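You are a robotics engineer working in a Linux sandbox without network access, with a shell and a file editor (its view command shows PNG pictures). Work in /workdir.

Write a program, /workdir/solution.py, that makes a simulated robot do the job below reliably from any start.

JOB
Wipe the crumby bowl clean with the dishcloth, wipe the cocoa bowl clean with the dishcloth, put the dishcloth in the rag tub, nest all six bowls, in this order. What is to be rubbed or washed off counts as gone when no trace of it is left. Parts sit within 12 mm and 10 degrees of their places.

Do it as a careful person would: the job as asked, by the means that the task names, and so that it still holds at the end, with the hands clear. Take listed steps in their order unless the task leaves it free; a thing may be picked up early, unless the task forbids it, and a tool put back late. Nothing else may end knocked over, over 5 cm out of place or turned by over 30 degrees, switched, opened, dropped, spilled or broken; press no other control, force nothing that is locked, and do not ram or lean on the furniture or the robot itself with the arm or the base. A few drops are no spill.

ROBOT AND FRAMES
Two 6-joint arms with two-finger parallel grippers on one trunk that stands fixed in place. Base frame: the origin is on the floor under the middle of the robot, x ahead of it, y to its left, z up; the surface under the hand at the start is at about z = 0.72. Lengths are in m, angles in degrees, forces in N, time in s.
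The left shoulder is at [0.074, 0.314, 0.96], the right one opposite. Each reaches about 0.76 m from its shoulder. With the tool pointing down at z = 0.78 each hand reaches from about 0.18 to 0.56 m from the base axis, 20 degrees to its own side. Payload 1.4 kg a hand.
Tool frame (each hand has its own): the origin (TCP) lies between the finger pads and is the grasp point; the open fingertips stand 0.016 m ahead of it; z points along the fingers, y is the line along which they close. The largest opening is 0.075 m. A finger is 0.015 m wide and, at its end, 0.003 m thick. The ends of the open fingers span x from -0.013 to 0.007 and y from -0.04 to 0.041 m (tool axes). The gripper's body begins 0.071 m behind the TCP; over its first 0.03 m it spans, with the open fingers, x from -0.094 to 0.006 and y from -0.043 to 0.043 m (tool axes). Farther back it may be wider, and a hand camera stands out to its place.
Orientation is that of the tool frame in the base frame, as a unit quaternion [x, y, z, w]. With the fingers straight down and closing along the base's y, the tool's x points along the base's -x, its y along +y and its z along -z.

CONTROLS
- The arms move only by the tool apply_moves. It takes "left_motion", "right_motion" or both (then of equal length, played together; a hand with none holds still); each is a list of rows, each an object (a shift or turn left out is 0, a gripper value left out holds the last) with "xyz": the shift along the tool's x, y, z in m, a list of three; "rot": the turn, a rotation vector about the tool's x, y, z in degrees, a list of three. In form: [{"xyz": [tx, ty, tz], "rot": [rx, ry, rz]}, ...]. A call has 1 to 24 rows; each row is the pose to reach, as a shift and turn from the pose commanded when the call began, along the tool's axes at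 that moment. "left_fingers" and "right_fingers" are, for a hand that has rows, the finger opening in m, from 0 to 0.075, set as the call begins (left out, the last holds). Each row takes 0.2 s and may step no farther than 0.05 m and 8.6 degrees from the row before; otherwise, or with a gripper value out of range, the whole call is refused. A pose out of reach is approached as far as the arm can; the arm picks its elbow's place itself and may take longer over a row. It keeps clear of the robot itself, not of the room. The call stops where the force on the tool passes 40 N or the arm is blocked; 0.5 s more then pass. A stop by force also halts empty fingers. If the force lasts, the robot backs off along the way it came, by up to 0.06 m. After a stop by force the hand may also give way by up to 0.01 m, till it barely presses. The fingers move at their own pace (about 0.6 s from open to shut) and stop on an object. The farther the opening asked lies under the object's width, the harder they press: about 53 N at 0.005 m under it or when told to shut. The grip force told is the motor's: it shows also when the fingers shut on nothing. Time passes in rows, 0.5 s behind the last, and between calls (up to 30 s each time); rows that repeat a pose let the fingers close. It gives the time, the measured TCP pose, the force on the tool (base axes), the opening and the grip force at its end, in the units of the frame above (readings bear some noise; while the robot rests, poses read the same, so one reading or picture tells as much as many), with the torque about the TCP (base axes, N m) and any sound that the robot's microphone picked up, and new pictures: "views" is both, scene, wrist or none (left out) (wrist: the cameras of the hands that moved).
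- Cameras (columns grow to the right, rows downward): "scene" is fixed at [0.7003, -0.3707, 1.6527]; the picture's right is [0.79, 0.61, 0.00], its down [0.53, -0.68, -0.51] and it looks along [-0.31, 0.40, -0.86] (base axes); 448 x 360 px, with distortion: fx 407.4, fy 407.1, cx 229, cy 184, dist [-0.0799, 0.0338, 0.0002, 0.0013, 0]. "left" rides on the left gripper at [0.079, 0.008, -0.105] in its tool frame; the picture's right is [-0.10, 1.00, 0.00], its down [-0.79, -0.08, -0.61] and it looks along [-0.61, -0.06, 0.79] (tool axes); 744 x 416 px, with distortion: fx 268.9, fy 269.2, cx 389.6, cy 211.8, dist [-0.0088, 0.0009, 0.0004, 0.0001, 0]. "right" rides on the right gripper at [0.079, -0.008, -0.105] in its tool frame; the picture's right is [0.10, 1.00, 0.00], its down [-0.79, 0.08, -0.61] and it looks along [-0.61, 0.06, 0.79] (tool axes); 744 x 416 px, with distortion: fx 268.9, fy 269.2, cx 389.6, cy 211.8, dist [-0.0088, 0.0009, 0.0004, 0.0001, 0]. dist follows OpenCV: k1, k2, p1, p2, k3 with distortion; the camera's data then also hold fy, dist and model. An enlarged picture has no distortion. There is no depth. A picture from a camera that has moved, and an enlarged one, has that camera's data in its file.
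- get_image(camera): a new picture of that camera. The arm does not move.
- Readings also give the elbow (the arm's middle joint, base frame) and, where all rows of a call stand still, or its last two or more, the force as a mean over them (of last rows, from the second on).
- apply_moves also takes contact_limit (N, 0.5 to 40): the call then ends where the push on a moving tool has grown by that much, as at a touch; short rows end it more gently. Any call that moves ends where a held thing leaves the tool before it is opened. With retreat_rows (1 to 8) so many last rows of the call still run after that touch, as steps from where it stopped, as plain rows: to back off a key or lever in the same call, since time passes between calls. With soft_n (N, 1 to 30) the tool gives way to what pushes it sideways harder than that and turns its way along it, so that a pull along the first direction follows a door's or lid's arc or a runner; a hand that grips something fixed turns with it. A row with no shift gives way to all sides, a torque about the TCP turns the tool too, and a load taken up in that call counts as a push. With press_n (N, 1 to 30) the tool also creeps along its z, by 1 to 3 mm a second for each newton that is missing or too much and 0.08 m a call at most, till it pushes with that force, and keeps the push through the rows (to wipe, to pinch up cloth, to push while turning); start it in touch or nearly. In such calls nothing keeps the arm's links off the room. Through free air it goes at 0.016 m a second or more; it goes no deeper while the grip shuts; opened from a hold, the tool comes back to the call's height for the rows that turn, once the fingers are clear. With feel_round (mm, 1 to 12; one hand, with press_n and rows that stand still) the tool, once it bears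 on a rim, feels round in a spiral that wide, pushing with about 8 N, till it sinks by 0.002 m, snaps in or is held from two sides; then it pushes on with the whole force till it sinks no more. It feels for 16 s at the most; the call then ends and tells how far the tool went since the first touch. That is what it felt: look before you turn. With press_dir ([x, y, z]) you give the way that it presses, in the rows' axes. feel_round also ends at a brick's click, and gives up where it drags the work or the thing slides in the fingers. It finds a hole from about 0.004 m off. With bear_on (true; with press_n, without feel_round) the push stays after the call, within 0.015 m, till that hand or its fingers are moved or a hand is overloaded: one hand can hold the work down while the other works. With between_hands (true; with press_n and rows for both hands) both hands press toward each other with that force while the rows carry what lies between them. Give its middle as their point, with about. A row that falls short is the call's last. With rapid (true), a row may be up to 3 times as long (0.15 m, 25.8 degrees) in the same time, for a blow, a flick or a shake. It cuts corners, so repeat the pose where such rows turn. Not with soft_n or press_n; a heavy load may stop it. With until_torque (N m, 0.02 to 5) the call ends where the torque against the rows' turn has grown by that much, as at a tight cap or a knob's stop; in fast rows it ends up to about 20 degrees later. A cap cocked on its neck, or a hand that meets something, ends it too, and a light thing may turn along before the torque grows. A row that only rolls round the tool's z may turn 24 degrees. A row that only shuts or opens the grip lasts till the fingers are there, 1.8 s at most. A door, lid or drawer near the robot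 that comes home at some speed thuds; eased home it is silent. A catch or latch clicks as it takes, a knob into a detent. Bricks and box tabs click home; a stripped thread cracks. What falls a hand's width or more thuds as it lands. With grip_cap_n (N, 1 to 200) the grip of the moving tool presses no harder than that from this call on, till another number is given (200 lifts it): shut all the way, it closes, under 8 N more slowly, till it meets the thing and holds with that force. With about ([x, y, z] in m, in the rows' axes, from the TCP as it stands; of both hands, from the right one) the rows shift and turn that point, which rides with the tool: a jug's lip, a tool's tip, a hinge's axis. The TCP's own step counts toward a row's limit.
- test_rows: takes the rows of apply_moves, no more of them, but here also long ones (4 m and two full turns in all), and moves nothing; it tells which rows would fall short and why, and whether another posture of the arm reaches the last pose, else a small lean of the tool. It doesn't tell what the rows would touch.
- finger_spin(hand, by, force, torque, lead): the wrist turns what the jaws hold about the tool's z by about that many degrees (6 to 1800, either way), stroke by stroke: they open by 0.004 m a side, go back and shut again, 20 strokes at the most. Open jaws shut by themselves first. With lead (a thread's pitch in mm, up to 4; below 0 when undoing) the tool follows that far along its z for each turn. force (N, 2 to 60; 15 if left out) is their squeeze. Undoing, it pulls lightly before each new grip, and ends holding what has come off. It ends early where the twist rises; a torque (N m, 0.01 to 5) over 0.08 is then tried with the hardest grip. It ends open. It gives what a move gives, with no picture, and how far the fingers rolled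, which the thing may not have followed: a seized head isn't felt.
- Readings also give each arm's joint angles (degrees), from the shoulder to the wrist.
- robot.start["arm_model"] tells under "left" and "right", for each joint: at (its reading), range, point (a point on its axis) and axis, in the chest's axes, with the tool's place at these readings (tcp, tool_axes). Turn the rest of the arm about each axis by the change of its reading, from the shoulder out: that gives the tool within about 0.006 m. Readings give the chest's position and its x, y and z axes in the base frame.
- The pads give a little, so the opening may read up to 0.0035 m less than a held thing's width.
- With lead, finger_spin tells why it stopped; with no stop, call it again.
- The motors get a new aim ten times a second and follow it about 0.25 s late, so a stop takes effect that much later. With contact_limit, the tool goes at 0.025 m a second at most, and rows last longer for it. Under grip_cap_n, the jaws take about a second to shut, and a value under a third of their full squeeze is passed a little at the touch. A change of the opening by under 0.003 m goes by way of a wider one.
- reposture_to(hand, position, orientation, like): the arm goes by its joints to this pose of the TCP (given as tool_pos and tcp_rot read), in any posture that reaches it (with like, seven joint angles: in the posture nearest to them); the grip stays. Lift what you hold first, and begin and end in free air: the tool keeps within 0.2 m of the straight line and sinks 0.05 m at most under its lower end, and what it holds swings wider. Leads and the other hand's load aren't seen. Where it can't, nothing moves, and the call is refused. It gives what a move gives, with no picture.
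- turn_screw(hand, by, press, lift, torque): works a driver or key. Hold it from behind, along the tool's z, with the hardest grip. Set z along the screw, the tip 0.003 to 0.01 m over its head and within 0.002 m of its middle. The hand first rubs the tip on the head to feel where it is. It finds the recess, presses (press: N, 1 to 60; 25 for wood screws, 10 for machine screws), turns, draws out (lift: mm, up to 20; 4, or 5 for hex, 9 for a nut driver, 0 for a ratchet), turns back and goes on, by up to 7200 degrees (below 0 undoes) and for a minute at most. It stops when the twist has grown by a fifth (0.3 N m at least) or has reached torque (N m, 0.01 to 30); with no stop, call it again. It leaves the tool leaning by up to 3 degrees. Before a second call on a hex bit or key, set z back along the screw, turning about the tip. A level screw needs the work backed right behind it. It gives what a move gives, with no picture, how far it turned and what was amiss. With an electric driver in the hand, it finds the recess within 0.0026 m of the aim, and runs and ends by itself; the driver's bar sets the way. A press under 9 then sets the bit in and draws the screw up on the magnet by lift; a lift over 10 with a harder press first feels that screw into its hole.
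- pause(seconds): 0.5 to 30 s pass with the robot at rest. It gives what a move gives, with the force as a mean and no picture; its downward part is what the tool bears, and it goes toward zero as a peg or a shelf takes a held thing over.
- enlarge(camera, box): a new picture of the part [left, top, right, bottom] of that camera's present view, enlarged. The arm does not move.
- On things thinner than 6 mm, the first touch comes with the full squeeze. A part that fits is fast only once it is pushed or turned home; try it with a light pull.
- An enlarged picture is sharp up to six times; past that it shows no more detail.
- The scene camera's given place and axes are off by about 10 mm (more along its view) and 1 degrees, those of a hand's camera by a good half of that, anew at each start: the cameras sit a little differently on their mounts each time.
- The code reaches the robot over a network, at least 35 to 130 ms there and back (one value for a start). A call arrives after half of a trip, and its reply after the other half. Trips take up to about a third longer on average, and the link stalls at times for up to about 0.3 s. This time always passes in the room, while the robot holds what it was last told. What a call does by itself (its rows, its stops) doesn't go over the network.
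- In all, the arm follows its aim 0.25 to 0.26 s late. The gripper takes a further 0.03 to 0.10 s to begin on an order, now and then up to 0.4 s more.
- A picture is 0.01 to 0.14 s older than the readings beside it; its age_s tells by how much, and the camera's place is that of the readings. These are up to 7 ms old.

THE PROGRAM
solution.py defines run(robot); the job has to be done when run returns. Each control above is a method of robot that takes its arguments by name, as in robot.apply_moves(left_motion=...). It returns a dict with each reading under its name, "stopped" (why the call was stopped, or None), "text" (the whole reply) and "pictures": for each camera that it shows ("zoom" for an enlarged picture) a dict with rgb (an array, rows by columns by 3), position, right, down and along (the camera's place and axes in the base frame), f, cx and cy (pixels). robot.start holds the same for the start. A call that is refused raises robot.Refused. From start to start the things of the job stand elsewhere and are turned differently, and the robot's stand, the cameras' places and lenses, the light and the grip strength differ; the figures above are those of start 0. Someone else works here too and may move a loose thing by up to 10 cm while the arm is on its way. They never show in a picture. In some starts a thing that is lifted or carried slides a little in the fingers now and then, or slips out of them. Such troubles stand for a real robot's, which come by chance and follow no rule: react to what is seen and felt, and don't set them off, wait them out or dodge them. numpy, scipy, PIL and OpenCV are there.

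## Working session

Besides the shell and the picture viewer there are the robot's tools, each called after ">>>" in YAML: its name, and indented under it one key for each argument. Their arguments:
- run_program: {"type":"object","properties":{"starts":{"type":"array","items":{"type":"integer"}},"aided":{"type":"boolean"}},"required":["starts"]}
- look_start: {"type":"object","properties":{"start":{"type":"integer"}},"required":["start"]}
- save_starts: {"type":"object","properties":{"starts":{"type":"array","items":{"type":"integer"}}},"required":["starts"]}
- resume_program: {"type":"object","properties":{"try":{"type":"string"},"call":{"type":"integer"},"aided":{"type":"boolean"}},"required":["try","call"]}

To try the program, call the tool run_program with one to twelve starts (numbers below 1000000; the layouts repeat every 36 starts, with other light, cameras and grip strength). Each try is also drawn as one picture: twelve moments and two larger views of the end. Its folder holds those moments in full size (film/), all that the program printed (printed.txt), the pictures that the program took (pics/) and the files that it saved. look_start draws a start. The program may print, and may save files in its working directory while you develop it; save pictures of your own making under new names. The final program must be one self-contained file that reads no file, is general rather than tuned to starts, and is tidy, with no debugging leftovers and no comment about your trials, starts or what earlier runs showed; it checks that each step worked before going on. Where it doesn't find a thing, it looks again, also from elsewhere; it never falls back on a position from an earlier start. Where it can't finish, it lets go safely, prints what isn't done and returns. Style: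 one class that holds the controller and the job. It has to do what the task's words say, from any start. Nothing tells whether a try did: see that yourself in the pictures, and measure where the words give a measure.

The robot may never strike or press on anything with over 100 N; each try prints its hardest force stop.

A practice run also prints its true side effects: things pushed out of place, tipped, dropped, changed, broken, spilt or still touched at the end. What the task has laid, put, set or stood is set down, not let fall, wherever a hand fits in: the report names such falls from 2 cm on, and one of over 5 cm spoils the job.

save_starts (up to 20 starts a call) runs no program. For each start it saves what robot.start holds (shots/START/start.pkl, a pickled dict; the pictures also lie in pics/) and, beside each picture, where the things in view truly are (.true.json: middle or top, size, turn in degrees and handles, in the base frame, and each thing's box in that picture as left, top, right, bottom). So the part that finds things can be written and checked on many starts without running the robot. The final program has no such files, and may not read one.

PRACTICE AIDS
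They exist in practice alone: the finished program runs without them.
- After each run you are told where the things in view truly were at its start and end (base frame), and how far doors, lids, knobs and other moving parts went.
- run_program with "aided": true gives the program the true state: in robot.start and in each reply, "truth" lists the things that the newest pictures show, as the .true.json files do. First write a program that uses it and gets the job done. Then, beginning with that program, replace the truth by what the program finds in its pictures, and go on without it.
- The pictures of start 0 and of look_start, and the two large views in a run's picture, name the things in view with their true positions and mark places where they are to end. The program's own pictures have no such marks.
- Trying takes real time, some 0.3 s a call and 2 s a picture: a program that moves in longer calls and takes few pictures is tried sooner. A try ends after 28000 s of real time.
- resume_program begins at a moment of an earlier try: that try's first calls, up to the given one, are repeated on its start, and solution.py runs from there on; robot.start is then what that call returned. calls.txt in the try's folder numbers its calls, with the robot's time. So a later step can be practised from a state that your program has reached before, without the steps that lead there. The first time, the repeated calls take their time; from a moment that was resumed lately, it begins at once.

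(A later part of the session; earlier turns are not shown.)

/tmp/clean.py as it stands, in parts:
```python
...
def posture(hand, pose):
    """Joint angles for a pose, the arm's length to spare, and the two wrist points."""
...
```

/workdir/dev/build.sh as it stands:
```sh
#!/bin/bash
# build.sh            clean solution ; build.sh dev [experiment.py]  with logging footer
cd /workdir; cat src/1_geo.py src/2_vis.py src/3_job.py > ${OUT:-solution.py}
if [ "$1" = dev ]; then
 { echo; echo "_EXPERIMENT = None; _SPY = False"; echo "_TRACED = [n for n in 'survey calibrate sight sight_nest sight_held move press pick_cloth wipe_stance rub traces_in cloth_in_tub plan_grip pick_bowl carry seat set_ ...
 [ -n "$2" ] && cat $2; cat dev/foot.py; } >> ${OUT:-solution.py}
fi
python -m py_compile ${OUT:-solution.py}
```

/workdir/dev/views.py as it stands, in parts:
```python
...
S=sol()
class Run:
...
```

>>> run_program:
  starts: [149,150,151,152,153,154,155,156,157,158,159,160]
  aided: true

```text
start 149: the program ran to its end; ended at 272 s after 189 calls; force stops 0; side effects: none; picture: runs/022_start149/film.png
truly, at the start (base frame, m): dishcloth middle [0.315, -0.298, 0.725]; crumby bowl middle [0.463, 0.09, 0.75], turned -90.0 degrees; cocoa bowl middle [0.332, -0.11, 0.747], turned -90.0 degrees; rag tub top [0.532, -0.199, 0.724], turned -105.0 degrees; prep bowl middle [0.318, 0.326, 0.745], turned -74.0 degrees; prep bowl middle [0.515, 0.347, 0.743], turned 177.0 degrees; prep bowl middle [0.37, 0.507, 0.74], turned -101.0 degrees; prep bowl middle [0.294, 0.092, 0.738], turned -90.0 degrees; rag tub middle [0.532, -0.199, 0.758], turned -105.0 degrees; empty tray trolley middle [0.5, 0.92, 0.937], turned 0.0 degrees
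truly, at the end (base frame, m): dishcloth middle [0.529, -0.202, 0.739]; crumby bowl middle [0.462, 0.09, 0.75], turned -89.0 degrees; cocoa bowl middle [0.462, 0.088, 0.749], turned -89.0 degrees; rag tub top [0.532, -0.199, 0.724], turned -105.0 degrees; prep bowl middle [0.462, 0.092, 0.749], turned -151.0 degrees; prep bowl middle [0.462, 0.092, 0.749], turned 179.0 degrees; prep bowl middle [0.467, 0.092, 0.749], turned -161.0 degrees; prep bowl middle [0.465, 0.09, 0.749], turned -88.0 degrees; rag tub middle [0.532, -0.199, 0.758], turned -105.0 degrees; pastry box lid flap middle [0.42, -0.591, 0.721], turned to 0.0 degrees (shut 90.0, open 0.0)
truly, parts that move: pastry box lid flap turns from 90 (shut) to 0 (open) degrees: 0 at the start, 0 to 0 on the way, 0 at the end; pastry box lid turns from 90 (shut) to 0 (open) degrees: 0 at the start, 0 to 0 on the way, 0 at the end; pastry box left lid wing turns from 90 (shut) to 0 (open) degrees: 0 at the start, 0 to 0 on the way, 0 at the end; pastry box right lid wing turns from 90 (shut) to 0 (open) degrees: 0 at the start, 0 to 0 on the way, 0 at the end
All steps are done.

start 150: the program ran to its end; ended at 327 s after 200 calls; force stops 0; side effects: none; picture: runs/022_start150/film.png
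truly, at the start (base frame, m): dishcloth middle [0.365, -0.348, 0.725]; crumby bowl middle [0.513, 0.04, 0.75], turned -90.0 degrees; cocoa bowl middle [0.372, -0.183, 0.747], turned -85.0 degrees; rag tub top [0.65, -0.193, 0.724], turned -102.0 degrees; prep bowl middle [0.382, 0.239, 0.745], turned -87.0 degrees; prep bowl middle [0.651, 0.276, 0.743], turned 54.0 degrees; prep bowl middle [0.329, 0.443, 0.74], turned -16.0 degrees; prep bowl middle [0.318, -0.008, 0.738], turned -94.0 degrees; rag tub middle [0.65, -0.193, 0.758], turned -102.0 degrees; empty tray trolley middle [0.55, 0.87, 0.937], turned 0.0 degrees
truly, at the end (base frame, m): dishcloth middle [0.646, -0.191, 0.735]; crumby bowl middle [0.511, 0.007, 0.75], turned -56.0 degrees; cocoa bowl middle [0.511, 0.009, 0.749], turned -87.0 degrees; rag tub top [0.65, -0.193, 0.724], turned -102.0 degrees; prep bowl middle [0.512, 0.013, 0.749], turned -104.0 degrees; prep bowl middle [0.51, 0.009, 0.749], turned 59.0 degrees; prep bowl middle [0.515, 0.011, 0.749], turned -73.0 degrees; prep bowl middle [0.513, 0.006, 0.749], turned -77.0 degrees
truly, parts that move: pastry box lid flap turns from 90 (shut) to 0 (open) degrees: 0 at the start, 0 to 0 on the way, 0 at the end; pastry box left lid wing turns from 90 (shut) to 0 (open) degrees: 0 at the start, 0 to 0 on the way, 0 at the end; pastry box lid turns from 90 (shut) to 0 (open) degrees: 0 at the start, 0 to 0 on the way, 0 at the end; pastry box right lid wing turns from 90 (shut) to 0 (open) degrees: 0 at the start, 0 to 0 on the way, 0 at the end
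All steps are done.

start 151: the program ran to its end; ended at 425 s after 287 calls; force stops 0; side effects: none; picture: runs/022_start151/film.png
truly, at the start (base frame, m): dishcloth middle [0.415, -0.248, 0.725]; crumby bowl middle [0.563, 0.14, 0.75], turned -90.0 degrees; cocoa bowl middle [0.415, -0.072, 0.747], turned -90.0 degrees; rag tub top [0.683, -0.105, 0.724], turned -103.0 degrees; prep bowl middle [0.398, 0.334, 0.745], turned -90.0 degrees; prep bowl middle [0.663, 0.432, 0.743], turned 167.0 degrees; prep bowl middle [0.476, 0.531, 0.74], turned 166.0 degrees; prep bowl middle [0.38, 0.087, 0.738], turned -92.0 degrees
truly, at the end (base frame, m): dishcloth middle [0.688, -0.105, 0.738]; crumby bowl middle [0.446, 0.156, 0.75], turned -71.0 degrees; cocoa bowl middle [0.447, 0.159, 0.749], turned -84.0 degrees; rag tub top [0.683, -0.105, 0.724], turned -103.0 degrees; prep bowl middle [0.45, 0.156, 0.749], turned -74.0 degrees; prep bowl middle [0.448, 0.157, 0.749], turned 140.0 degrees; prep bowl middle [0.445, 0.161, 0.749], turned 120.0 degrees; prep bowl middle [0.446, 0.157, 0.749], turned -30.0 degrees
truly, parts that move: pastry box lid flap turns from 90 (shut) to 0 (open) degrees: 0 at the start, 0 to 0 on the way, 0 at the end; pastry box left lid wing turns from 90 (shut) to 0 (open) degrees: 0 at the start, 0 to 0 on the way, 0 at the end; pastry box lid turns from 90 (shut) to 0 (open) degrees: 0 at the start, 0 to 0 on the way, 0 at the end; pastry box right lid wing turns from 90 (shut) to 0 (open) degrees: 0 at the start, 0 to 0 on the way, 0 at the end
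All steps are done.

start 152: the program ran to its end; ended at 326 s after 195 calls; force stops 0; side effects: none; picture: runs/022_start152/film.png
truly, at the start (base frame, m): dishcloth middle [0.415, -0.298, 0.725]; crumby bowl middle [0.563, 0.09, 0.75], turned -90.0 degrees; cocoa bowl middle [0.416, -0.116, 0.747], turned -90.0 degrees; rag tub top [0.705, -0.187, 0.724], turned -86.0 degrees; prep bowl middle [0.466, 0.294, 0.745], turned -94.0 degrees; prep bowl middle [0.794, 0.249, 0.743], turned 47.0 degrees; prep bowl middle [0.466, 0.464, 0.74], turned 18.0 degrees; prep bowl middle [0.391, 0.064, 0.738], turned -84.0 degrees; rag tub middle [0.705, -0.187, 0.758], turned -86.0 degrees
truly, at the end (base frame, m): dishcloth middle [0.712, -0.188, 0.739]; crumby bowl middle [0.499, 0.106, 0.75], turned -56.0 degrees; cocoa bowl middle [0.499, 0.107, 0.749], turned -85.0 degrees; rag tub top [0.705, -0.187, 0.724], turned -86.0 degrees; prep bowl middle [0.504, 0.105, 0.749], turned -106.0 degrees; prep bowl middle [0.82, 0.173, 0.743], turned 47.0 degrees; prep bowl middle [0.466, 0.464, 0.74], turned 18.0 degrees; prep bowl middle [0.38, 0.265, 0.738], turned -84.0 degrees
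truly, parts that move: pastry box lid flap turns from 90 (shut) to 0 (open) degrees: 0 at the start, 0 to 0 on the way, 0 at the end; pastry box left lid wing turns from 90 (shut) to 0 (open) degrees: 0 at the start, 0 to 0 on the way, 0 at the end; pastry box lid turns from 90 (shut) to 0 (open) degrees: 0 at the start, 0 to 0 on the way, 0 at the end; pastry box right lid wing turns from 90 (shut) to 0 (open) degrees: 0 at the start, 0 to 0 on the way, 0 at the end
Stopped: the medium prep bowl is out of reach.
Not done, or not seen to be done: nest the bowls.

start 153: the program ran to its end; ended at 394 s after 246 calls; force stops 0; side effects: none; picture: runs/022_start153/film.png
truly, at the start (base frame, m): dishcloth middle [0.415, -0.398, 0.725]; crumby bowl middle [0.563, -0.01, 0.75], turned -90.0 degrees; cocoa bowl middle [0.429, -0.219, 0.747], turned -91.0 degrees; rag tub top [0.71, -0.314, 0.724], turned -85.0 degrees; prep bowl middle [0.419, 0.203, 0.745], turned -100.0 degrees; prep bowl middle [0.652, 0.218, 0.743], turned 5.0 degrees; prep bowl middle [0.478, 0.397, 0.74], turned 115.0 degrees; prep bowl middle [0.372, 0.021, 0.738], turned -85.0 degrees; empty tray trolley middle [0.6, 0.82, 0.937], turned 0.0 degrees
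truly, at the end (base frame, m): dishcloth middle [0.713, -0.314, 0.739]; crumby bowl middle [0.54, -0.073, 0.75], turned -72.0 degrees; cocoa bowl middle [0.538, -0.069, 0.749], turned -99.0 degrees; rag tub top [0.71, -0.314, 0.724], turned -85.0 degrees; prep bowl middle [0.541, -0.072, 0.749], turned -119.0 degrees; prep bowl middle [0.543, -0.076, 0.749], turned 11.0 degrees; prep bowl middle [0.54, -0.076, 0.749], turned 48.0 degrees; prep bowl middle [0.543, -0.074, 0.749], turned -82.0 degrees
truly, parts that move: pastry box lid flap turns from 90 (shut) to 0 (open) degrees: 0 at the start, 0 to 0 on the way, 0 at the end; pastry box left lid wing turns from 90 (shut) to 0 (open) degrees: 0 at the start, 0 to 0 on the way, 0 at the end; pastry box lid turns from 90 (shut) to 0 (open) degrees: 0 at the start, 0 to 0 on the way, 0 at the end; pastry box right lid wing turns from 90 (shut) to 0 (open) degrees: 0 at the start, 0 to 0 on the way, 0 at the end
All steps are done.

start 154: the program ran to its end; ended at 271 s after 187 calls; force stops 0; side effects: none; picture: runs/022_start154/film.png
truly, at the start (base frame, m): dishcloth middle [0.265, -0.348, 0.725]; crumby bowl middle [0.413, 0.04, 0.75], turned -90.0 degrees; cocoa bowl middle [0.275, -0.171, 0.747], turned -91.0 degrees; rag tub top [0.488, -0.174, 0.724], turned -92.0 degrees; prep bowl middle [0.245, 0.251, 0.745], turned -91.0 degrees; prep bowl middle [0.539, 0.369, 0.743], turned -71.0 degrees; prep bowl middle [0.277, 0.472, 0.74], turned -134.0 degrees; prep bowl middle [0.207, 0.041, 0.738], turned -85.0 degrees; rag tub middle [0.488, -0.174, 0.758], turned -92.0 degrees
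truly, at the end (base frame, m): dishcloth middle [0.486, -0.169, 0.736]; crumby bowl middle [0.416, 0.044, 0.75], turned -89.0 degrees; cocoa bowl middle [0.415, 0.044, 0.749], turned -151.0 degrees; rag tub top [0.488, -0.174, 0.724], turned -92.0 degrees; prep bowl middle [0.414, 0.042, 0.749], turned -76.0 degrees; prep bowl middle [0.418, 0.041, 0.749], turned -74.0 degrees; prep bowl middle [0.422, 0.043, 0.749], turned 155.0 degrees; prep bowl middle [0.422, 0.039, 0.749], turned -4.0 degrees; rag tub middle [0.488, -0.174, 0.758], turned -92.0 degrees
truly, parts that move: pastry box lid flap turns from 90 (shut) to 0 (open) degrees: 0 at the start, 0 to 0 on the way, 0 at the end; pastry box left lid wing turns from 90 (shut) to 0 (open) degrees: 0 at the start, 0 to 0 on the way, 0 at the end; pastry box lid turns from 90 (shut) to 0 (open) degrees: 0 at the start, 0 to 0 on the way, 0 at the end; pastry box right lid wing turns from 90 (shut) to 0 (open) degrees: 0 at the start, 0 to 0 on the way, 0 at the end
All steps are done.

start 155: the program ran to its end; ended at 276 s after 190 calls; force stops 0; side effects: none; picture: runs/022_start155/film.png
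truly, at the start (base frame, m): dishcloth middle [0.315, -0.398, 0.725]; crumby bowl middle [0.463, -0.01, 0.75], turned -90.0 degrees; cocoa bowl middle [0.327, -0.219, 0.747], turned -92.0 degrees; rag tub top [0.569, -0.31, 0.724], turned -84.0 degrees; prep bowl middle [0.316, 0.186, 0.745], turned -94.0 degrees; prep bowl middle [0.549, 0.194, 0.743], turned -173.0 degrees; prep bowl middle [0.329, 0.375, 0.74], turned -50.0 degrees; prep bowl middle [0.288, -0.02, 0.738], turned -89.0 degrees; rag tub middle [0.569, -0.31, 0.758], turned -84.0 degrees
truly, at the end (base frame, m): dishcloth middle [0.567, -0.306, 0.735]; crumby bowl middle [0.463, -0.01, 0.75], turned -90.0 degrees; cocoa bowl middle [0.461, -0.01, 0.749], turned -90.0 degrees; rag tub top [0.569, -0.31, 0.724], turned -84.0 degrees; prep bowl middle [0.462, -0.012, 0.749], turned -31.0 degrees; prep bowl middle [0.46, -0.013, 0.749], turned -171.0 degrees; prep bowl middle [0.462, -0.01, 0.749], turned -106.0 degrees; prep bowl middle [0.463, -0.013, 0.749], turned -83.0 degrees; rag tub middle [0.569, -0.31, 0.758], turned -84.0 degrees
truly, parts that move: pastry box lid flap turns from 90 (shut) to 0 (open) degrees: 0 at the start, 0 to 0 on the way, 0 at the end; pastry box lid turns from 90 (shut) to 0 (open) degrees: 0 at the start, 0 to 0 on the way, 0 at the end; pastry box right lid wing turns from 90 (shut) to 0 (open) degrees: 0 at the start, 0 to 0 on the way, 0 at the end; pastry box left lid wing turns from 90 (shut) to 0 (open) degrees: 0 at the start, 0 to 0 on the way, 0 at the end
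All steps are done.

start 156: the program ran to its end; ended at 111 s after 44 calls; force stops 0; side effects: none; picture: runs/022_start156/film.png
truly, at the start (base frame, m): dishcloth middle [0.315, -0.298, 0.725]; crumby bowl middle [0.463, 0.09, 0.75], turned -90.0 degrees; cocoa bowl middle [0.324, -0.126, 0.747], turned -93.0 degrees; rag tub top [0.578, -0.209, 0.724], turned -112.0 degrees; prep bowl middle [0.392, 0.293, 0.745], turned -84.0 degrees; prep bowl middle [0.673, 0.264, 0.743], turned 13.0 degrees; prep bowl middle [0.383, 0.479, 0.74], turned 60.0 degrees; prep bowl middle [0.27, 0.068, 0.738], turned -103.0 degrees; rag tub middle [0.578, -0.209, 0.758], turned -112.0 degrees
truly, at the end (base frame, m): dishcloth middle [0.432, -0.299, 0.728]; crumby bowl middle [0.481, 0.071, 0.75], turned -79.0 degrees; cocoa bowl middle [0.324, -0.126, 0.747], turned -93.0 degrees; rag tub top [0.578, -0.209, 0.724], turned -112.0 degrees; prep bowl middle [0.392, 0.293, 0.745], turned -84.0 degrees; prep bowl middle [0.673, 0.264, 0.743], turned 13.0 degrees; prep bowl middle [0.383, 0.479, 0.74], turned 60.0 degrees; prep bowl middle [0.27, 0.068, 0.738], turned -103.0 degrees; rag tub middle [0.578, -0.209, 0.758], turned -112.0 degrees; pastry box lid flap middle [0.42, -0.591, 0.721], turned to 0.0 degrees (shut 90.0, open 0.0)
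truly, parts that move: pastry box lid flap turns from 90 (shut) to 0 (open) degrees: 0 at the start, 0 to 0 on the way, 0 at the end; pastry box left lid wing turns from 90 (shut) to 0 (open) degrees: 0 at the start, 0 to 0 on the way, 0 at the end; pastry box lid turns from 90 (shut) to 0 (open) degrees: 0 at the start, 0 to 0 on the way, 0 at the end; pastry box right lid wing turns from 90 (shut) to 0 (open) degrees: 0 at the start, 0 to 0 on the way, 0 at the end
Stopped: row 1 steps farther than a row can; nothing moved.
Not done, or not seen to be done: wipe the crumby bowl; wipe the cocoa bowl; put the dishcloth in the rag tub; nest the bowls.

start 157: the program ran to its end; ended at 480 s after 286 calls; force stops 5, the hardest at 40 N; side effects: none; picture: runs/022_start157/film.png
truly, at the start (base frame, m): dishcloth middle [0.415, -0.398, 0.725]; crumby bowl middle [0.563, -0.01, 0.75], turned -90.0 degrees; cocoa bowl middle [0.429, -0.235, 0.747], turned -90.0 degrees; rag tub top [0.677, -0.32, 0.724], turned -65.0 degrees; prep bowl middle [0.42, 0.18, 0.745], turned -90.0 degrees; prep bowl middle [0.68, 0.344, 0.743], turned -82.0 degrees; prep bowl middle [0.453, 0.354, 0.74], turned 35.0 degrees; prep bowl middle [0.371, -0.051, 0.738], turned -94.0 degrees; rag tub middle [0.677, -0.32, 0.758], turned -65.0 degrees
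truly, at the end (base frame, m): dishcloth middle [0.68, -0.322, 0.737]; crumby bowl middle [0.564, -0.01, 0.75], turned -90.0 degrees; cocoa bowl middle [0.567, -0.008, 0.749], turned -70.0 degrees; rag tub top [0.677, -0.32, 0.724], turned -65.0 degrees; prep bowl middle [0.565, -0.01, 0.749], turned -90.0 degrees; prep bowl middle [0.561, -0.008, 0.749], turned -100.0 degrees; prep bowl middle [0.562, -0.01, 0.749], turned -15.0 degrees; prep bowl middle [0.566, -0.009, 0.749], turned -93.0 degrees
truly, parts that move: pastry box left lid wing turns from 90 (shut) to 0 (open) degrees: 0 at the start, 0 to 0 on the way, 0 at the end; pastry box lid flap turns from 90 (shut) to 0 (open) degrees: 0 at the start, 0 to 0 on the way, 0 at the end; pastry box lid turns from 90 (shut) to 0 (open) degrees: 0 at the start, 0 to 0 on the way, 0 at the end; pastry box right lid wing turns from 90 (shut) to 0 (open) degrees: 0 at the start, 0 to 0 on the way, 0 at the end
All steps are done.

start 158: the program ran to its end; ended at 324 s after 208 calls; force stops 0; side effects: none; picture: runs/022_start158/film.png
truly, at the start (base frame, m): dishcloth middle [0.315, -0.348, 0.725]; crumby bowl middle [0.463, 0.04, 0.75], turned -90.0 degrees; cocoa bowl middle [0.323, -0.174, 0.747], turned -92.0 degrees; rag tub top [0.543, -0.196, 0.724], turned -116.0 degrees; prep bowl middle [0.348, 0.246, 0.745], turned -96.0 degrees; prep bowl middle [0.637, 0.266, 0.743], turned 172.0 degrees; prep bowl middle [0.449, 0.426, 0.74], turned -24.0 degrees; prep bowl middle [0.278, 0.031, 0.738], turned -71.0 degrees; rag tub middle [0.543, -0.196, 0.758], turned -116.0 degrees
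truly, at the end (base frame, m): dishcloth middle [0.543, -0.194, 0.737]; crumby bowl middle [0.486, 0.043, 0.75], turned -90.0 degrees; cocoa bowl middle [0.488, 0.047, 0.749], turned -137.0 degrees; rag tub top [0.543, -0.196, 0.724], turned -116.0 degrees; prep bowl middle [0.486, 0.043, 0.749], turned -95.0 degrees; prep bowl middle [0.485, 0.043, 0.749], turned 143.0 degrees; prep bowl middle [0.486, 0.046, 0.749], turned -77.0 degrees; prep bowl middle [0.485, 0.043, 0.749], turned -53.0 degrees; rag tub middle [0.543, -0.196, 0.758], turned -116.0 degrees
truly, parts that move: pastry box lid flap turns from 90 (shut) to 0 (open) degrees: 0 at the start, 0 to 0 on the way, 0 at the end; pastry box lid turns from 90 (shut) to 0 (open) degrees: 0 at the start, 0 to 0 on the way, 0 at the end; pastry box left lid wing turns from 90 (shut) to 0 (open) degrees: 0 at the start, 0 to 0 on the way, 0 at the end; pastry box right lid wing turns from 90 (shut) to 0 (open) degrees: 0 at the start, 0 to 0 on the way, 0 at the end
All steps are done.

start 159: the program ran to its end; ended at 362 s after 241 calls; force stops 0; side effects: none; picture: runs/022_start159/film.png
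truly, at the start (base frame, m): dishcloth middle [0.265, -0.298, 0.725]; crumby bowl middle [0.413, 0.09, 0.75], turned -90.0 degrees; cocoa bowl middle [0.264, -0.125, 0.747], turned -93.0 degrees; rag tub top [0.513, -0.143, 0.724], turned -67.0 degrees; prep bowl middle [0.316, 0.339, 0.745], turned -90.0 degrees; prep bowl middle [0.511, 0.351, 0.743], turned 100.0 degrees; prep bowl middle [0.305, 0.496, 0.74], turned -177.0 degrees; prep bowl middle [0.228, 0.092, 0.738], turned -75.0 degrees; rag tub middle [0.513, -0.143, 0.758], turned -67.0 degrees
truly, at the end (base frame, m): dishcloth middle [0.516, -0.141, 0.736]; crumby bowl middle [0.545, 0.157, 0.75], turned -72.0 degrees; cocoa bowl middle [0.545, 0.158, 0.749], turned -163.0 degrees; rag tub top [0.513, -0.143, 0.724], turned -67.0 degrees; prep bowl middle [0.545, 0.159, 0.749], turned -143.0 degrees; prep bowl middle [0.548, 0.159, 0.749], turned 103.0 degrees; prep bowl middle [0.55, 0.163, 0.749], turned 178.0 degrees; prep bowl middle [0.55, 0.163, 0.749], turned -2.0 degrees; rag tub middle [0.513, -0.143, 0.758], turned -67.0 degrees; pastry box lid flap middle [0.37, -0.591, 0.721], turned to 0.0 degrees (shut 90.0, open 0.0)
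truly, parts that move: pastry box lid flap turns from 90 (shut) to 0 (open) degrees: 0 at the start, 0 to 0 on the way, 0 at the end; pastry box left lid wing turns from 90 (shut) to 0 (open) degrees: 0 at the start, 0 to 0 on the way, 0 at the end; pastry box lid turns from 90 (shut) to 0 (open) degrees: 0 at the start, 0 to 0 on the way, 0 at the end; pastry box right lid wing turns from 90 (shut) to 0 (open) degrees: 0 at the start, 0 to 0 on the way, 0 at the end
All steps are done.

start 160: the program ran to its end; ended at 286 s after 193 calls; force stops 0; side effects: none; picture: runs/022_start160/film.png
truly, at the start (base frame, m): dishcloth middle [0.315, -0.348, 0.725]; crumby bowl middle [0.463, 0.04, 0.75], turned -90.0 degrees; cocoa bowl middle [0.329, -0.173, 0.747], turned -89.0 degrees; rag tub top [0.567, -0.241, 0.724], turned -82.0 degrees; prep bowl middle [0.338, 0.242, 0.745], turned -94.0 degrees; prep bowl middle [0.614, 0.302, 0.743], turned 117.0 degrees; prep bowl middle [0.301, 0.428, 0.74], turned 99.0 degrees; prep bowl middle [0.28, 0.057, 0.738], turned -68.0 degrees; rag tub middle [0.567, -0.241, 0.758], turned -82.0 degrees
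truly, at the end (base frame, m): dishcloth middle [0.564, -0.238, 0.736]; crumby bowl middle [0.473, 0.032, 0.75], turned -83.0 degrees; cocoa bowl middle [0.475, 0.037, 0.749], turned -92.0 degrees; rag tub top [0.567, -0.241, 0.724], turned -82.0 degrees; prep bowl middle [0.475, 0.035, 0.749], turned -78.0 degrees; prep bowl middle [0.473, 0.033, 0.749], turned 118.0 degrees; prep bowl middle [0.476, 0.038, 0.749], turned 27.0 degrees; prep bowl middle [0.477, 0.033, 0.749], turned -42.0 degrees; rag tub middle [0.567, -0.241, 0.758], turned -82.0 degrees
truly, parts that move: pastry box lid flap turns from 90 (shut) to 0 (open) degrees: 0 at the start, 0 to 0 on the way, 0 at the end; pastry box left lid wing turns from 90 (shut) to 0 (open) degrees: 0 at the start, 0 to 0 on the way, 0 at the end; pastry box lid turns from 90 (shut) to 0 (open) degrees: 0 at the start, 0 to 0 on the way, 0 at the end; pastry box right lid wing turns from 90 (shut) to 0 (open) degrees: 0 at the start, 0 to 0 on the way, 0 at the end
All steps are done.
```

```bash
cd /workdir && echo "== 156"; tail -32 runs/022_start156/dbg.txt | cut -c1-220; echo "== 157"; grep -n -B6 -A4 '!!' runs/022_start157/dbg.txt | cut -c1-230 | head -90
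```

```text
== 156
19-22 t65 bring_within_reach crumby bowl -> None 
22-22 t65 wipe_stance right cocoa bowl -> (0.069, 0.000) 
22-22 t65 bring_within_reach cocoa bowl -> None 
22-23 t69 move left -> True err[-1.0, 1.1, 1.0] z0.981 w0.0749 
23-24 t71 move right -> True err[-7.6, -0.1, 2.9] z0.8948 w0.06 
25-25 t71 sight cocoa bowl -> fit[317.6, -129.9, 775.3] tilt[-0.6, -6.7] s0.73 v0.82 err[-6.4, -3.9, 3.3] E-1,0.3,-6.3
25-25 t71 sight rag tub -> None  E-1,0.3,-6.3
25-25 t71 sight_cloth -> cloth[ 0.319 -0.302] a0.0123 w0.95 
25-26 t74 move right -> True err[10.0, 0.6, -3.9] z0.8361 w0.06 
27-27 t74 sight cocoa bowl -> None  E-1,0.3,-6.3
27-27 t74 sight rag tub -> None  E-1,0.3,-6.3
27-27 t74 sight_cloth -> cloth[ 0.315 -0.293] a0.0112 w1.00 
27-28 t76 move right -> True err[-1.2, 2.9, 0.0] z0.7511 w0.06 
28-29 t80 press right 7 -> True [0.319, -0.295, 0.7375] F[-1.8, 0.1, 11.1] w0.06 
29-30 t85 press right 5 -> True [0.3201, -0.294, 0.7386] F[-3.0, 0.3, 9.0] w0.0065 
30-31 t87 move right -> True err[-3.3, -1.6, 1.7] z0.8717 w0.0061 
22-31 t87 pick_cloth right -> None 
31-31 t87 wipe_stance right crumby bowl -> (-1.069, 0.244) 
31-32 t90 move right -> True err[6.9, 2.0, 6.5] z0.857 w0.0064 
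33-33 t90 sight crumby bowl -> fit[472.0, 79.8, 767.3] tilt[3.5, -4.0] s0.84 v0.60 err[9.0, -10.2, -10.2] E-4,1.6,-5.4
33-34 t91 move right -> True err[-1.8, -2.8, -5.3] z0.8002 w0.0064 
35-35 t91 sight crumby bowl -> fit[470.5, 79.4, 764.2] tilt[4.6, -3.1] s0.77 v0.54 err[7.5, -10.6, -13.3] E-8,2.8,-4.5
35-36 t93 move right -> True err[0.0, 0.1, 0.9] z0.7416 w0.0064 
36-37 t94 press right 5 -> True [0.4697, 0.0772, 0.7361] F[-5.5, -4.1, 4.8] w0.0064 
37-38 t100 press right 5 -> True [0.4875, 0.1082, 0.7276] F[-3.4, -0.6, 7.3] w0.0064 
38-39 t104 move right -> True err[-8.1, -12.3, 15.4] z0.8854 w0.0063 
39-40 t105 move right -> True err[4.4, -1.6, 7.7] z0.7557 w0.0063 
40-41 t107 let_go right 0.050 -> None TRUE [0.481, 0.071] 
41-42 t108 move right -> True err[-0.1, 1.1, 1.0] z0.851 w0.0496 
38-42 t108 put_aside right -> None 
42-43 t111 move right -> True err[0.1, 5.1, -1.1] z0.9789 w0.0496 
cpu 42
== 157
37-21-29 t82 pick_cloth right -> None 
38-29-29 t82 wipe_stance right crumby bowl -> (-1.294, 0.244) 
39-29-30 t85 move right -> True err[3.3, 1.2, 12.3] z0.8628 w0.006 
40-31-31 t85 sight crumby bowl -> fit[577.6, 9.6, 801.1] tilt[-2.2, 3.4] s0.53 v0.53 err[14.6, 19.6, 23.6] E9,-3.5,3.6
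41-31-32 t88 move right -> True err[-7.1, -3.7, -20.6] z0.7849 w0.006 
42-33-33 t88 sight crumby bowl -> None  E9,-3.5,3.6
43:34 !! stopped in row 2 (right hand): the force on the tool passed its limit at 40 N (the readings are from after the stop); the commanded pose is now the measured one
44-33-34 t90 move right -> False err[-36.9, -17.0, -92.1] z0.7584 w0.006 
45:35 !! stopped in row 4 (right hand): the force on the tool passed its limit at 40 N (the readings are from after the stop); the commanded pose is now the measured one
46-34-35 t92 move right -> False err[-48.5, -23.7, -92.7] z0.7578 w0.006 
47:36 !! stopped in row 4 (right hand): the force on the tool passed its limit at 40 N (the readings are from after the stop); the commanded pose is now the measured one
48-35-36 t93 move right -> False err[-41.3, -21.4, -86.6] z0.7639 w0.006 
49-31-36 t93 rub right crumby bowl -> False 
50-36-36 t93 wipe_stance right crumby bowl -> (-1.032, 0.349) 
51:37 !! stopped in row 4 (right hand): the force on the tool passed its limit at 40 N (the readings are from after the stop); the commanded pose is now the measured one
52-36-37 t94 move right -> False err[-28.6, -15.6, -47.1] z0.8029 w0.006 
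53-37-38 t95 move right -> True err[1.8, 1.4, 7.5] z0.8302 w0.006 
54-38-40 t101 move right -> True err[3.8, 0.7, 13.7] z0.8637 w0.0054 
55-41-41 t101 sight crumby bowl -> None  E9,-3.5,3.6
--
73-58-59 t142 press right 5 -> True [0.5646, -0.0027, 0.7528] F[3.7, 2.3, 6.1] w0.0054 
74-59-60 t147 press right 5 -> True [0.5774, 0.0077, 0.7523] F[-10.9, -2.3, 8.4] w0.0053 
75-60-61 t152 press right 5 -> True [0.5691, -0.0229, 0.7497] F[-0.1, -1.6, 9.7] w0.0053 
76-61-62 t154 move right -> True err[-10.1, 2.0, -22.0] z0.828 w0.0053 
77-62-63 t155 move right -> True err[-1.4, -0.7, -6.1] z0.8439 w0.0053 
78-55-63 t155 rub right crumby bowl -> True 
79:64 !! stopped in row 2 (right hand): the force on the tool passed its limit at 40 N (the readings are from after the stop); the commanded pose is now the measured one
80-63-64 t156 move right -> False err[-125.5, 24.9, -84.8] z0.818 w0.0053 
81-64-65 t157 move right -> True err[3.6, 3.0, 4.4] z0.842 w0.0053 
82-65-67 t163 move right -> True err[0.2, -3.6, 0.9] z0.9037 w0.0053 
83-68-68 t163 sight crumby bowl -> None  E11,-3.6,5.0
```

```bash
cd /workdir && echo "== 152"; grep -E "medium|survey" runs/022_start152/dbg.txt | cut -c1-220; tail -14 runs/022_start152/dbg.txt | cut -c1-200
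```

```text
== 152
0-19 t53 survey -> True dis[3, -15] lar[8, 1] tin[-9, 3] sma[3, 0] rag[-3, -7] coc[19, -1] cru[-5, 0] med[-2, -8]
22-22 t68 sight medium prep bowl -> None  E-1,0.8,-0.5
38-38 t91 sight medium prep bowl -> None  E-1,0.9,0.1
57-57 t116 sight medium prep bowl -> None  E1,1.2,-0.2
146-146 t251 sight medium prep bowl -> None  E9,-2.9,1.9
178-178 t292 plan_grip medium prep bowl -> (left, 2.880, -1, 0.681) 
181-181 t299 sight medium prep bowl -> fit[794.2, 249.6, 761.1] tilt[-1.0, 0.4] s0.60 v1.00 err[0.2, 0.6, -2.9] E-1,-0.6,-0.3
183-183 t301 sight medium prep bowl -> fit[802.3, 197.3, 772.1] tilt[-1.1, -1.9] s0.73 v0.59 err[-10.7, 16.3, 8.1] E2,-0.8,-1.0
178-184 t303 pick_bowl medium prep bowl -> None 
178-184 t303 transfer medium prep bowl -> False 
184-184 t303 plan_grip medium prep bowl -> (left, 3.142, 1, 0.785) 
187-187 t310 sight medium prep bowl -> fit[818.0, 168.2, 762.0] tilt[-0.8, 0.8] s0.78 v0.88 err[3.0, -4.8, -2.0] E1,-0.8,-0.2
189-189 t311 sight medium prep bowl -> fit[819.5, 170.7, 760.3] tilt[-0.2, 1.3] s0.68 v0.86 err[4.5, -2.3, -3.7] E-1,-0.6,0.4
194-194 t322 sight medium prep bowl -> fit[815.1, 171.5, 758.5] tilt[-1.8, 1.7] s0.65 v1.00 err[-4.9, -1.5, -5.5] E-3,-1.1,0.9
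191-194 t322 look_round medium prep bowl -> None 
184-194 t322 pick_bowl medium prep bowl -> None 
184-194 t322 transfer medium prep bowl -> False 
184-184 t303 plan_grip medium prep bowl -> (left, 3.142, 1, 0.785) 
184-186 t310 move left -> True err[2.8, 0.4, -2.1] z0.8471 w0.0376 
187-187 t310 sight medium prep bowl -> fit[818.0, 168.2, 762.0] tilt[-0.8, 0.8] s0.78 v0.88 err[3.0, -4.8, -2.0] E1,-0.8,-0.2
187-188 t311 move left -> True err[-2.9, -0.4, 2.9] z0.7891 w0.0376 
189-189 t311 sight medium prep bowl -> fit[819.5, 170.7, 760.3] tilt[-0.2, 1.3] s0.68 v0.86 err[4.5, -2.3, -3.7] E-1,-0.6,0.4
189-190 t313 move left -> True err[4.0, -1.1, 9.2] z0.7658 w0.0376 
190-191 t314 move left -> True err[1.3, 3.1, -0.1] z0.8445 w0.0376 
191-193 t322 move left -> True err[0.5, -4.0, -2.8] z0.925 w0.0376 
194-194 t322 sight medium prep bowl -> fit[815.1, 171.5, 758.5] tilt[-1.8, 1.7] s0.65 v1.00 err[-4.9, -1.5, -5.5] E-3,-1.1,0.9
191-194 t322 look_round medium prep bowl -> None 
184-194 t322 pick_bowl medium prep bowl -> None 
184-194 t322 transfer medium prep bowl -> False 
194-195 t326 move left -> True err[0.6, 3.0, -1.9] z0.9781 w0.0376 
cpu 72
```

```bash
cd /workdir && cat dev/views.py | head -50; cat dev/rl.py; sed -n 1,8p runs/022_start157/dbg.txt | cut -c1-200; sed -n 52,100p runs/022_start157/dbg.txt | cut -c1-200
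```

```text
"""calibrated views of a logged run"""
import sys,re; sys.path.insert(0,'dev')
from rl import *
from scipy.spatial.transform import Rotation as Rot
S=sol()
class Run:
    def __init__(s,run):
        s.L=load(run); s.dbg=open(f'runs/{run}/dbg.txt').read().split('\n'); s.M={}
        for line in s.dbg:
            m=re.match(r'\S+ \S+ calibrate (\w+) -> None (.*)',line)
            if m: s.M[m[1]]=np.array(eval(m[2]))/1000
    def reading(s,n):
        while 'left_tool_pos' not in s.L[n][2]: n-=1
        return s.L[n][2]
    def view(s,n):
        r=s.L[n][2]; h=next(iter(r['pictures'])); h=s.L[n][1].get('camera',h); q=s.reading(n)
        pose=(np.array(q[h+'_tool_pos']),Rot.from_quat(q[h+'_tcp_rot']).as_matrix())
        v=S.make_view(pic(r)); v.eye,v.pivot=pose[0]+pose[1]@s.M[h],pose[0]; S.hide_gripper(v,pose,q[h+'_gripper_width']); v.error=np.zeros(3); v.pose=pose; v.hand=h; v.w=q[h+'_gripper_width']
        return v
    def truth(s,n):
        T={}
        for _,_,r in s.L[:n+1]:
            for t in r.get('truth') or []:
                if 'centre' in t and ('bowl' in t['name'] or 'tub' in t['name']): T[min(S.VESSELS,key=lambda k:abs(2*S.RADIUS[k]-t['size'][0]))]=t
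        return T
def draw(v,*rims,g=0.7):
    im=(255*(v.rgb/255)**g).astype(np.uint8).copy()
    for k,r in enumerate(rims):
        for p in S.project(v,r).reshape(-1,2)[::2]: cv2.circle(im,tuple(np.round(p).astype(int).tolist()),1,[(255,0,0),(0,255,0),(0,120,255),(255,255,0)][k%4],-1)
    return im
import pickle,glob,json,cv2,numpy as np,sys,os,importlib.util
def load(d):
    L=[]
    files=sorted(f for f in glob.glob(f'runs/{d}/pics/*.png') if '/000_' not in f)
    if not os.path.exists(f'runs/{d}/log.pkl'):
        L=[('start',{},{})]
        for line in open(f'runs/{d}/calls.txt'):
            n=line.split()[3]; r={}
            if n in ('get_image','enlarge'):
                f=files.pop(0); r={'pictures':{f[:-4].split('_')[-1]:dict(json.load(open(f[:-3]+'json')),file=f)}}
            L.append((n,{},r))
        return L
    with open(f'runs/{d}/log.pkl','rb') as f:
        while True:
            try: L.append(pickle.load(f))
            except Exception: break
    for n,k,r in L:
        for c,p in r['pictures'].items(): p['file']=f'runs/{d}/pics/000_{c}.png' if n=='start' else files.pop(0) if files else None
    return L
def pic(r,c=None):
    c=c or next(iter(r['pictures'])); p=r['pictures'][c]; return dict(p,rgb=cv2.imread(p['file'])[...,::-1].copy())
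def sol():
    os.system('OUT=/tmp/clean.py dev/build.sh')
    spec=importlib.util.spec_from_file_location('S','/tmp/clean.py'); S=importlib.util.module_from_spec(spec); spec.loader.exec_module(S); return S
def mosaic(ims,out,ncol=2,w=744):
    ims=[cv2.resize(i,(w,int(i.shape[0]*w/i.shape[1])),interpolation=cv2.INTER_AREA) for i in ims]; h=max(i.shape[0] for i in ims)
    M=np.zeros((h*((len(ims)+ncol-1)//ncol),w*ncol,3),np.uint8)
    for k,i in enumerate(ims): M[k//ncol*h:k//ncol*h+i.shape[0],k%ncol*w:k%ncol*w+w]=i
    cv2.imwrite(out,M[...,::-1])
def label(im,t):
    im=np.ascontiguousarray(im); cv2.putText(im,str(t),(5,22),0,0.7,(255,255,0),2); return im
if __name__=='__main__':
    L=load(sys.argv[1]); ns=list(map(int,sys.argv[3:])); nc=int(sys.argv[2])
    mosaic([label((255*(pic(L[n][2])['rgb']/255)**0.75).astype(np.uint8),n) for n in ns],'dev/a.png',nc,744 if nc<3 else 1500//nc)
0-1 t2 move left -> True err[-1.0, 0.4, -0.7] z0.9793 w0.0749 
1-2 t4 move right -> True err[0.7, 1.7, 1.1] z0.9811 w0.0749 
3-4 t6 move right -> True err[1.5, -2.3, -3.6] z0.9764 w0.0749 
5-5 t6 calibrate right -> None [73.065, -7.017, -96.036]
5-6 t18 move right -> True err[-3.2, -2.1, 4.4] z0.9844 w0.0749 
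6-7 t19 move left -> True err[1.2, 1.8, -1.4] z0.9786 w0.0749 
8-9 t20 move left -> True err[-1.0, -3.3, 3.1] z0.9831 w0.0749 
10-10 t20 calibrate left -> None [77.435, 6.06, -93.611]
36-37 t94 move right -> False err[-28.6, -15.6, -47.1] z0.8029 w0.006 
37-38 t95 move right -> True err[1.8, 1.4, 7.5] z0.8302 w0.006 
38-40 t101 move right -> True err[3.8, 0.7, 13.7] z0.8637 w0.0054 
41-41 t101 sight crumby bowl -> None  E9,-3.5,3.6
41-42 t104 move right -> True err[-6.9, -2.4, -9.2] z0.912 w0.0053 
43-43 t104 sight crumby bowl -> None  E9,-3.5,3.6
43-44 t107 move right -> True err[0.8, 2.0, -6.0] z0.974 w0.0053 
45-46 t109 move right -> True err[3.6, 3.3, 0.9] z0.9809 w0.0053 
47-48 t119 move right -> True err[-6.2, -4.0, 4.8] z0.9848 w0.0053 
48-49 t120 move left -> True err[2.4, -1.0, -1.1] z0.9789 w0.0749 
50-51 t122 move left -> True err[2.2, -0.6, 3.2] z0.9832 w0.0749 
43-52 t122 survey -> True sma[3, 0] lar[3, 2] dis[7, 2] coc[3, -6] tin[7, -6] rag[-8, -2] med[-1, -6] cru[-4, 1]
43-52 t122 search crumby bowl -> None 
41-52 t122 relocate right crumby bowl -> None 
52-52 t122 wipe_stance right crumby bowl -> (-0.781, 0.349) 
52-53 t132 move left -> True err[-1.2, -4.3, -1.9] z0.9781 w0.0749 
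53-54 t136 move right -> True err[2.2, -1.3, 6.9] z0.8569 w0.0054 
55-55 t136 sight crumby bowl -> fit[570.6, 6.9, 798.1] tilt[-3.9, 6.4] s0.64 v0.54 err[7.6, 16.9, 20.6] E11,-3.6,5.0
55-56 t138 move right -> True err[7.1, 4.1, 0.7] z0.8057 w0.0054 
57-57 t138 sight crumby bowl -> fit[573.0, -1.2, 787.9] tilt[-0.8, 7.1] s0.43 v0.45 err[10.0, 8.8, 10.4] E11,-3.6,5.0
57-58 t140 move right -> True err[-13.2, -3.2, -15.3] z0.7433 w0.0054 
58-59 t142 press right 5 -> True [0.5646, -0.0027, 0.7528] F[3.7, 2.3, 6.1] w0.0054 
59-60 t147 press right 5 -> True [0.5774, 0.0077, 0.7523] F[-10.9, -2.3, 8.4] w0.0053 
60-61 t152 press right 5 -> True [0.5691, -0.0229, 0.7497] F[-0.1, -1.6, 9.7] w0.0053 
61-62 t154 move right -> True err[-10.1, 2.0, -22.0] z0.828 w0.0053 
62-63 t155 move right -> True err[-1.4, -0.7, -6.1] z0.8439 w0.0053 
55-63 t155 rub right crumby bowl -> True 
64 !! stopped in row 2 (right hand): the force on the tool passed its limit at 40 N (the readings are from after the stop); the commanded pose is now the measured one
63-64 t156 move right -> False err[-125.5, 24.9, -84.8] z0.818 w0.0053 
64-65 t157 move right -> True err[3.6, 3.0, 4.4] z0.842 w0.0053 
65-67 t163 move right -> True err[0.2, -3.6, 0.9] z0.9037 w0.0053 
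68-68 t163 sight crumby bowl -> None  E11,-3.6,5.0
68-70 t172 move right -> True err[9.5, 4.7, 0.7] z0.8963 w0.005 
71-71 t172 sight crumby bowl -> None  E11,-3.6,5.0
71-73 t179 move right -> True err[-5.0, -5.8, 8.2] z0.9882 w0.005 
73-74 t182 move left -> True err[3.9, 3.3, 3.1] z0.8805 w0.0749 
75-75 t182 sight crumby bowl -> fit[565.9, -8.1, 771.0] tilt[-1.0, -2.8] s0.74 v0.69 err[2.9, 1.9, -6.5] E-6,-1.4,-2.6
63-76 t182 traces_in crumby bowl 0 -> ([], True) 
21-76 t182 wipe crumby bowl -> True 
76-76 t182 wipe_stance right cocoa bowl -> (0.157, 0.000) 
76-77 t186 move left -> True err[2.4, -5.0, -1.5] z0.9785 w0.0749 
77-78 t188 move right -> True err[2.9, -1.2, -0.4] z0.8506 w0.005 
79-79 t188 sight cocoa bowl -> fit[426.1, -230.3, 769.6] tilt[-2.9, 5.9] s0.78 v0.62 err[-2.9, 4.7, -2.4] E5,-3.3,5.3
79-80 t190 move right -> True err[-0.9, -1.1, 0.8] z0.8068 w0.005 
81-81 t190 sight cocoa bowl -> fit[428.8, -228.7, 769.9] tilt[-2.6, 3.8] s0.86 v0.60 err[-0.2, 6.3, -2.1] E2,-3.0,4.7
81-82 t191 move right -> True err[1.1, -1.1, -0.4] z0.751 w0.005 
82-83 t193 press right 5 -> True [0.4294, -0.2298, 0.7438] F[-1.1, -0.3, 4.4] w0.005 
83-84 t198 press right 5 -> True [0.431, -0.2214, 0.7399] F[-4.2, 1.0, 8.8] w0.005 
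84-85 t204 press right 5 -> True [0.4257, -0.2405, 0.7396] F[-4.3, -0.6, 8.1] w0.005 
```

```bash
cd /workdir && export OMP_NUM_THREADS=1; cat > dev/calls.py <<'E'
"""calls.py RUN a b : per call joint angles (commanded, read), forces"""
import sys; sys.path.insert(0,'dev')
from views import *
R=Run(sys.argv[1]); np.set_printoptions(linewidth=200,suppress=True)
for n in range(int(sys.argv[2]),int(sys.argv[3])+1):
    name,k,r=R.L[n]
    if name!='apply_moves': print(n,name); continue
    h='left' if 'left_motion' in k else 'right'; pose=(np.array(r[h+'_tool_pos']),Rot.from_quat(r[h+'_tcp_rot']).as_matrix())
    print(n,h,len(k[h+'_motion']),'t',r['time'],'p',r[h+'_tool_pos'],'q',r[h+'_joint angles'],'F',r[h+'_force'],'T',r[h+'_torque'],'spare',round(S.posture(h,pose).spare*1000,1),'el',r[h+'_elbow'],'STOP' if r['stopped'] else '',{a:b for a,b in r.items() if 'reach' in a})
E
python dev/calls.py 022_start157 29 40; python dev/calls.py 022_start157 54 66; python dev/rl.py 022_start157 2 31 33 41 55 57 68
```

```text
29 right 5 t 82.3 p [0.4196, -0.4203, 0.8632] q [-25.4, 32.0, 0.0, 90.8, 55.5, 85.7, 49.0] F [0.0, -0.1, -2.9] T [0.04, -0.07, 0.0] spare 112.5 el [0.2039, -0.3681, 1.1828]  {}
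30 right 12 t 85.4 p [0.5554, -0.0047, 0.8628] q [26.1, 61.7, 0.0, 40.6, 62.5, 88.7, 100.4] F [-4.1, -1.8, -0.6] T [0.05, -0.04, 0.01] spare 14.5 el [0.2865, -0.1881, 1.0869]  {}
31 get_image
32 right 2 t 87.6 p [0.5672, 0.0039, 0.7849] q [26.4, 79.1, 0.0, 22.9, 66.0, 88.9, 101.0] F [3.4, 1.5, -1.3] T [0.01, -0.03, 0.04] spare 1.5 el [0.31, -0.1741, 1.0096]  {}
33 get_image
34 right 3 t 90.5 p [0.5374, -0.0094, 0.7584] q [26.2, 76.8, 0.0, 32.6, 65.6, 87.9, 100.6] F [6.6, 2.4, -0.8] T [-0.03, 0.05, -0.01] spare 7.0 el [0.3098, -0.1768, 1.0174] STOP {}
35 right 6 t 91.8 p [0.5258, -0.0161, 0.7578] q [26.2, 77.4, 0.0, 31.2, 69.9, 88.1, 100.7] F [-4.7, -3.5, -2.2] T [-0.01, 0.01, 0.03] spare 6.0 el [0.3079, -0.1751, 1.0175] STOP {}
36 right 6 t 93.1 p [0.533, -0.0138, 0.7639] q [26.2, 77.6, 0.0, 29.6, 69.7, 88.3, 100.8] F [10.6, 5.2, -1.8] T [-0.02, 0.06, 0.02] spare 5.2 el [0.3085, -0.1764, 1.0152] STOP {}
37 right 8 t 94.5 p [0.5443, -0.0088, 0.8029] q [26.1, 73.6, 0.0, 29.2, 70.1, 88.3, 100.8] F [-13.9, -5.4, -1.3] T [0.05, -0.07, -0.02] spare 4.7 el [0.3059, -0.18, 1.0338] STOP {}
38 right 1 t 95.3 p [0.5442, -0.009, 0.8302] q [26.1, 70.2, 0.0, 29.8, 71.6, 88.3, 100.6] F [9.7, 5.0, -1.9] T [-0.07, 0.05, -0.03] spare 5.0 el [0.3008, -0.1816, 1.0476]  {}
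39 right 12 t 98.4 p [0.3432, -0.2409, 0.9493] q [10.8, 10.4, 0.0, 99.7, 66.6, 91.2, 11.2] F [2.5, 0.6, 1.7] T [0.05, 0.15, -0.15] spare 138.1 el [0.1246, -0.2857, 1.2204]  {}
40 right 11 t 101.2 p [0.5767, 0.0075, 0.8637] q [26.2, 68.0, 0.0, 29.3, 61.2, 88.5, 84.8] F [-8.9, -4.5, -0.8] T [0.02, -0.09, 0.13] spare 4.6 el [0.3, -0.1817, 1.0565]  {}
54 right 14 t 135.9 p [0.557, -0.0129, 0.8569] q [25.5, 60.7, 0.0, 43.6, 55.1, 88.6, 69.7] F [-10.2, -6.2, -0.6] T [-0.07, -0.01, 0.1] spare 17.7 el [0.2836, -0.1944, 1.0898]  {}
55 get_image
56 right 2 t 137.9 p [0.573, 0.0081, 0.8057] q [26.6, 71.4, 0.0, 34.9, 52.3, 88.6, 71.4] F [-12.9, -5.5, 0.9] T [-0.07, -0.09, 0.14] spare 8.5 el [0.2993, -0.1767, 1.044]  {}
57 get_image
58 right 3 t 140.2 p [0.555, -0.0072, 0.7433] q [25.8, 72.9, 0.0, 45.2, 44.7, 87.5, 70.3] F [9.3, 4.1, 0.1] T [-0.06, 0.09, 0.02] spare 19.4 el [0.3035, -0.1822, 1.0377]  {}
59 right 4 t 141.6 p [0.5646, -0.0027, 0.7528] q [25.7, 72.3, 0.0, 44.8, 43.1, 87.3, 70.4] F [3.7, 2.3, 6.1] T [-0.16, 0.08, 0.05] spare 18.5 el [0.3065, -0.1852, 1.0415]  {}
60 right 24 t 147.0 p [0.5774, 0.0077, 0.7523] q [26.1, 72.0, 0.0, 47.1, 36.5, 87.7, 71.5] F [-10.9, -2.3, 8.4] T [-0.07, 0.02, -0.07] spare 21.7 el [0.3032, -0.1813, 1.042]  {}
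61 right 24 t 152.4 p [0.5691, -0.0229, 0.7497] q [24.3, 72.8, 0.0, 43.7, 45.5, 89.4, 70.0] F [-0.1, -1.6, 9.7] T [-0.06, 0.17, 0.05] spare 17.5 el [0.3105, -0.1862, 1.0359]  {}
62 right 4 t 153.8 p [0.5581, -0.002, 0.828] q [26.5, 73.7, 0.0, 23.8, 65.9, 89.1, 70.9] F [-8.5, -4.5, -1.1] T [0.02, -0.11, 0.09] spare 2.0 el [0.3024, -0.1802, 1.0347]  {}
63 right 2 t 154.8 p [0.5668, -0.0047, 0.8439] q [25.8, 71.5, 0.0, 25.2, 64.3, 88.6, 70.6] F [-6.1, -2.4, -1.9] T [-0.01, -0.11, 0.0] spare 2.4 el [0.3021, -0.1822, 1.0445]  {}
64 right 12 t 155.9 p [0.5389, -0.0168, 0.818] q [26.0, 71.9, 0.0, 28.7, 68.2, 88.7, 70.0] F [-11.8, -6.2, -1.4] T [0.01, -0.02, 0.07] spare 4.7 el [0.3058, -0.1829, 1.0389] STOP {}
65 right 1 t 156.8 p [0.5392, -0.0159, 0.842] q [26.1, 69.2, 0.0, 28.8, 69.4, 88.8, 70.0] F [11.2, 5.2, -0.6] T [-0.04, 0.07, 0.07] spare 4.4 el [0.3015, -0.1818, 1.0552]  {}
66 right 12 t 159.9 p [0.4236, -0.1981, 0.9337] q [11.7, 20.5, 0.0, 90.4, 57.0, 89.1, 32.2] F [-3.4, -1.0, 0.1] T [-0.11, 0.08, 0.05] spare 111.2 el [0.17, -0.2756, 1.2091]  {}
```

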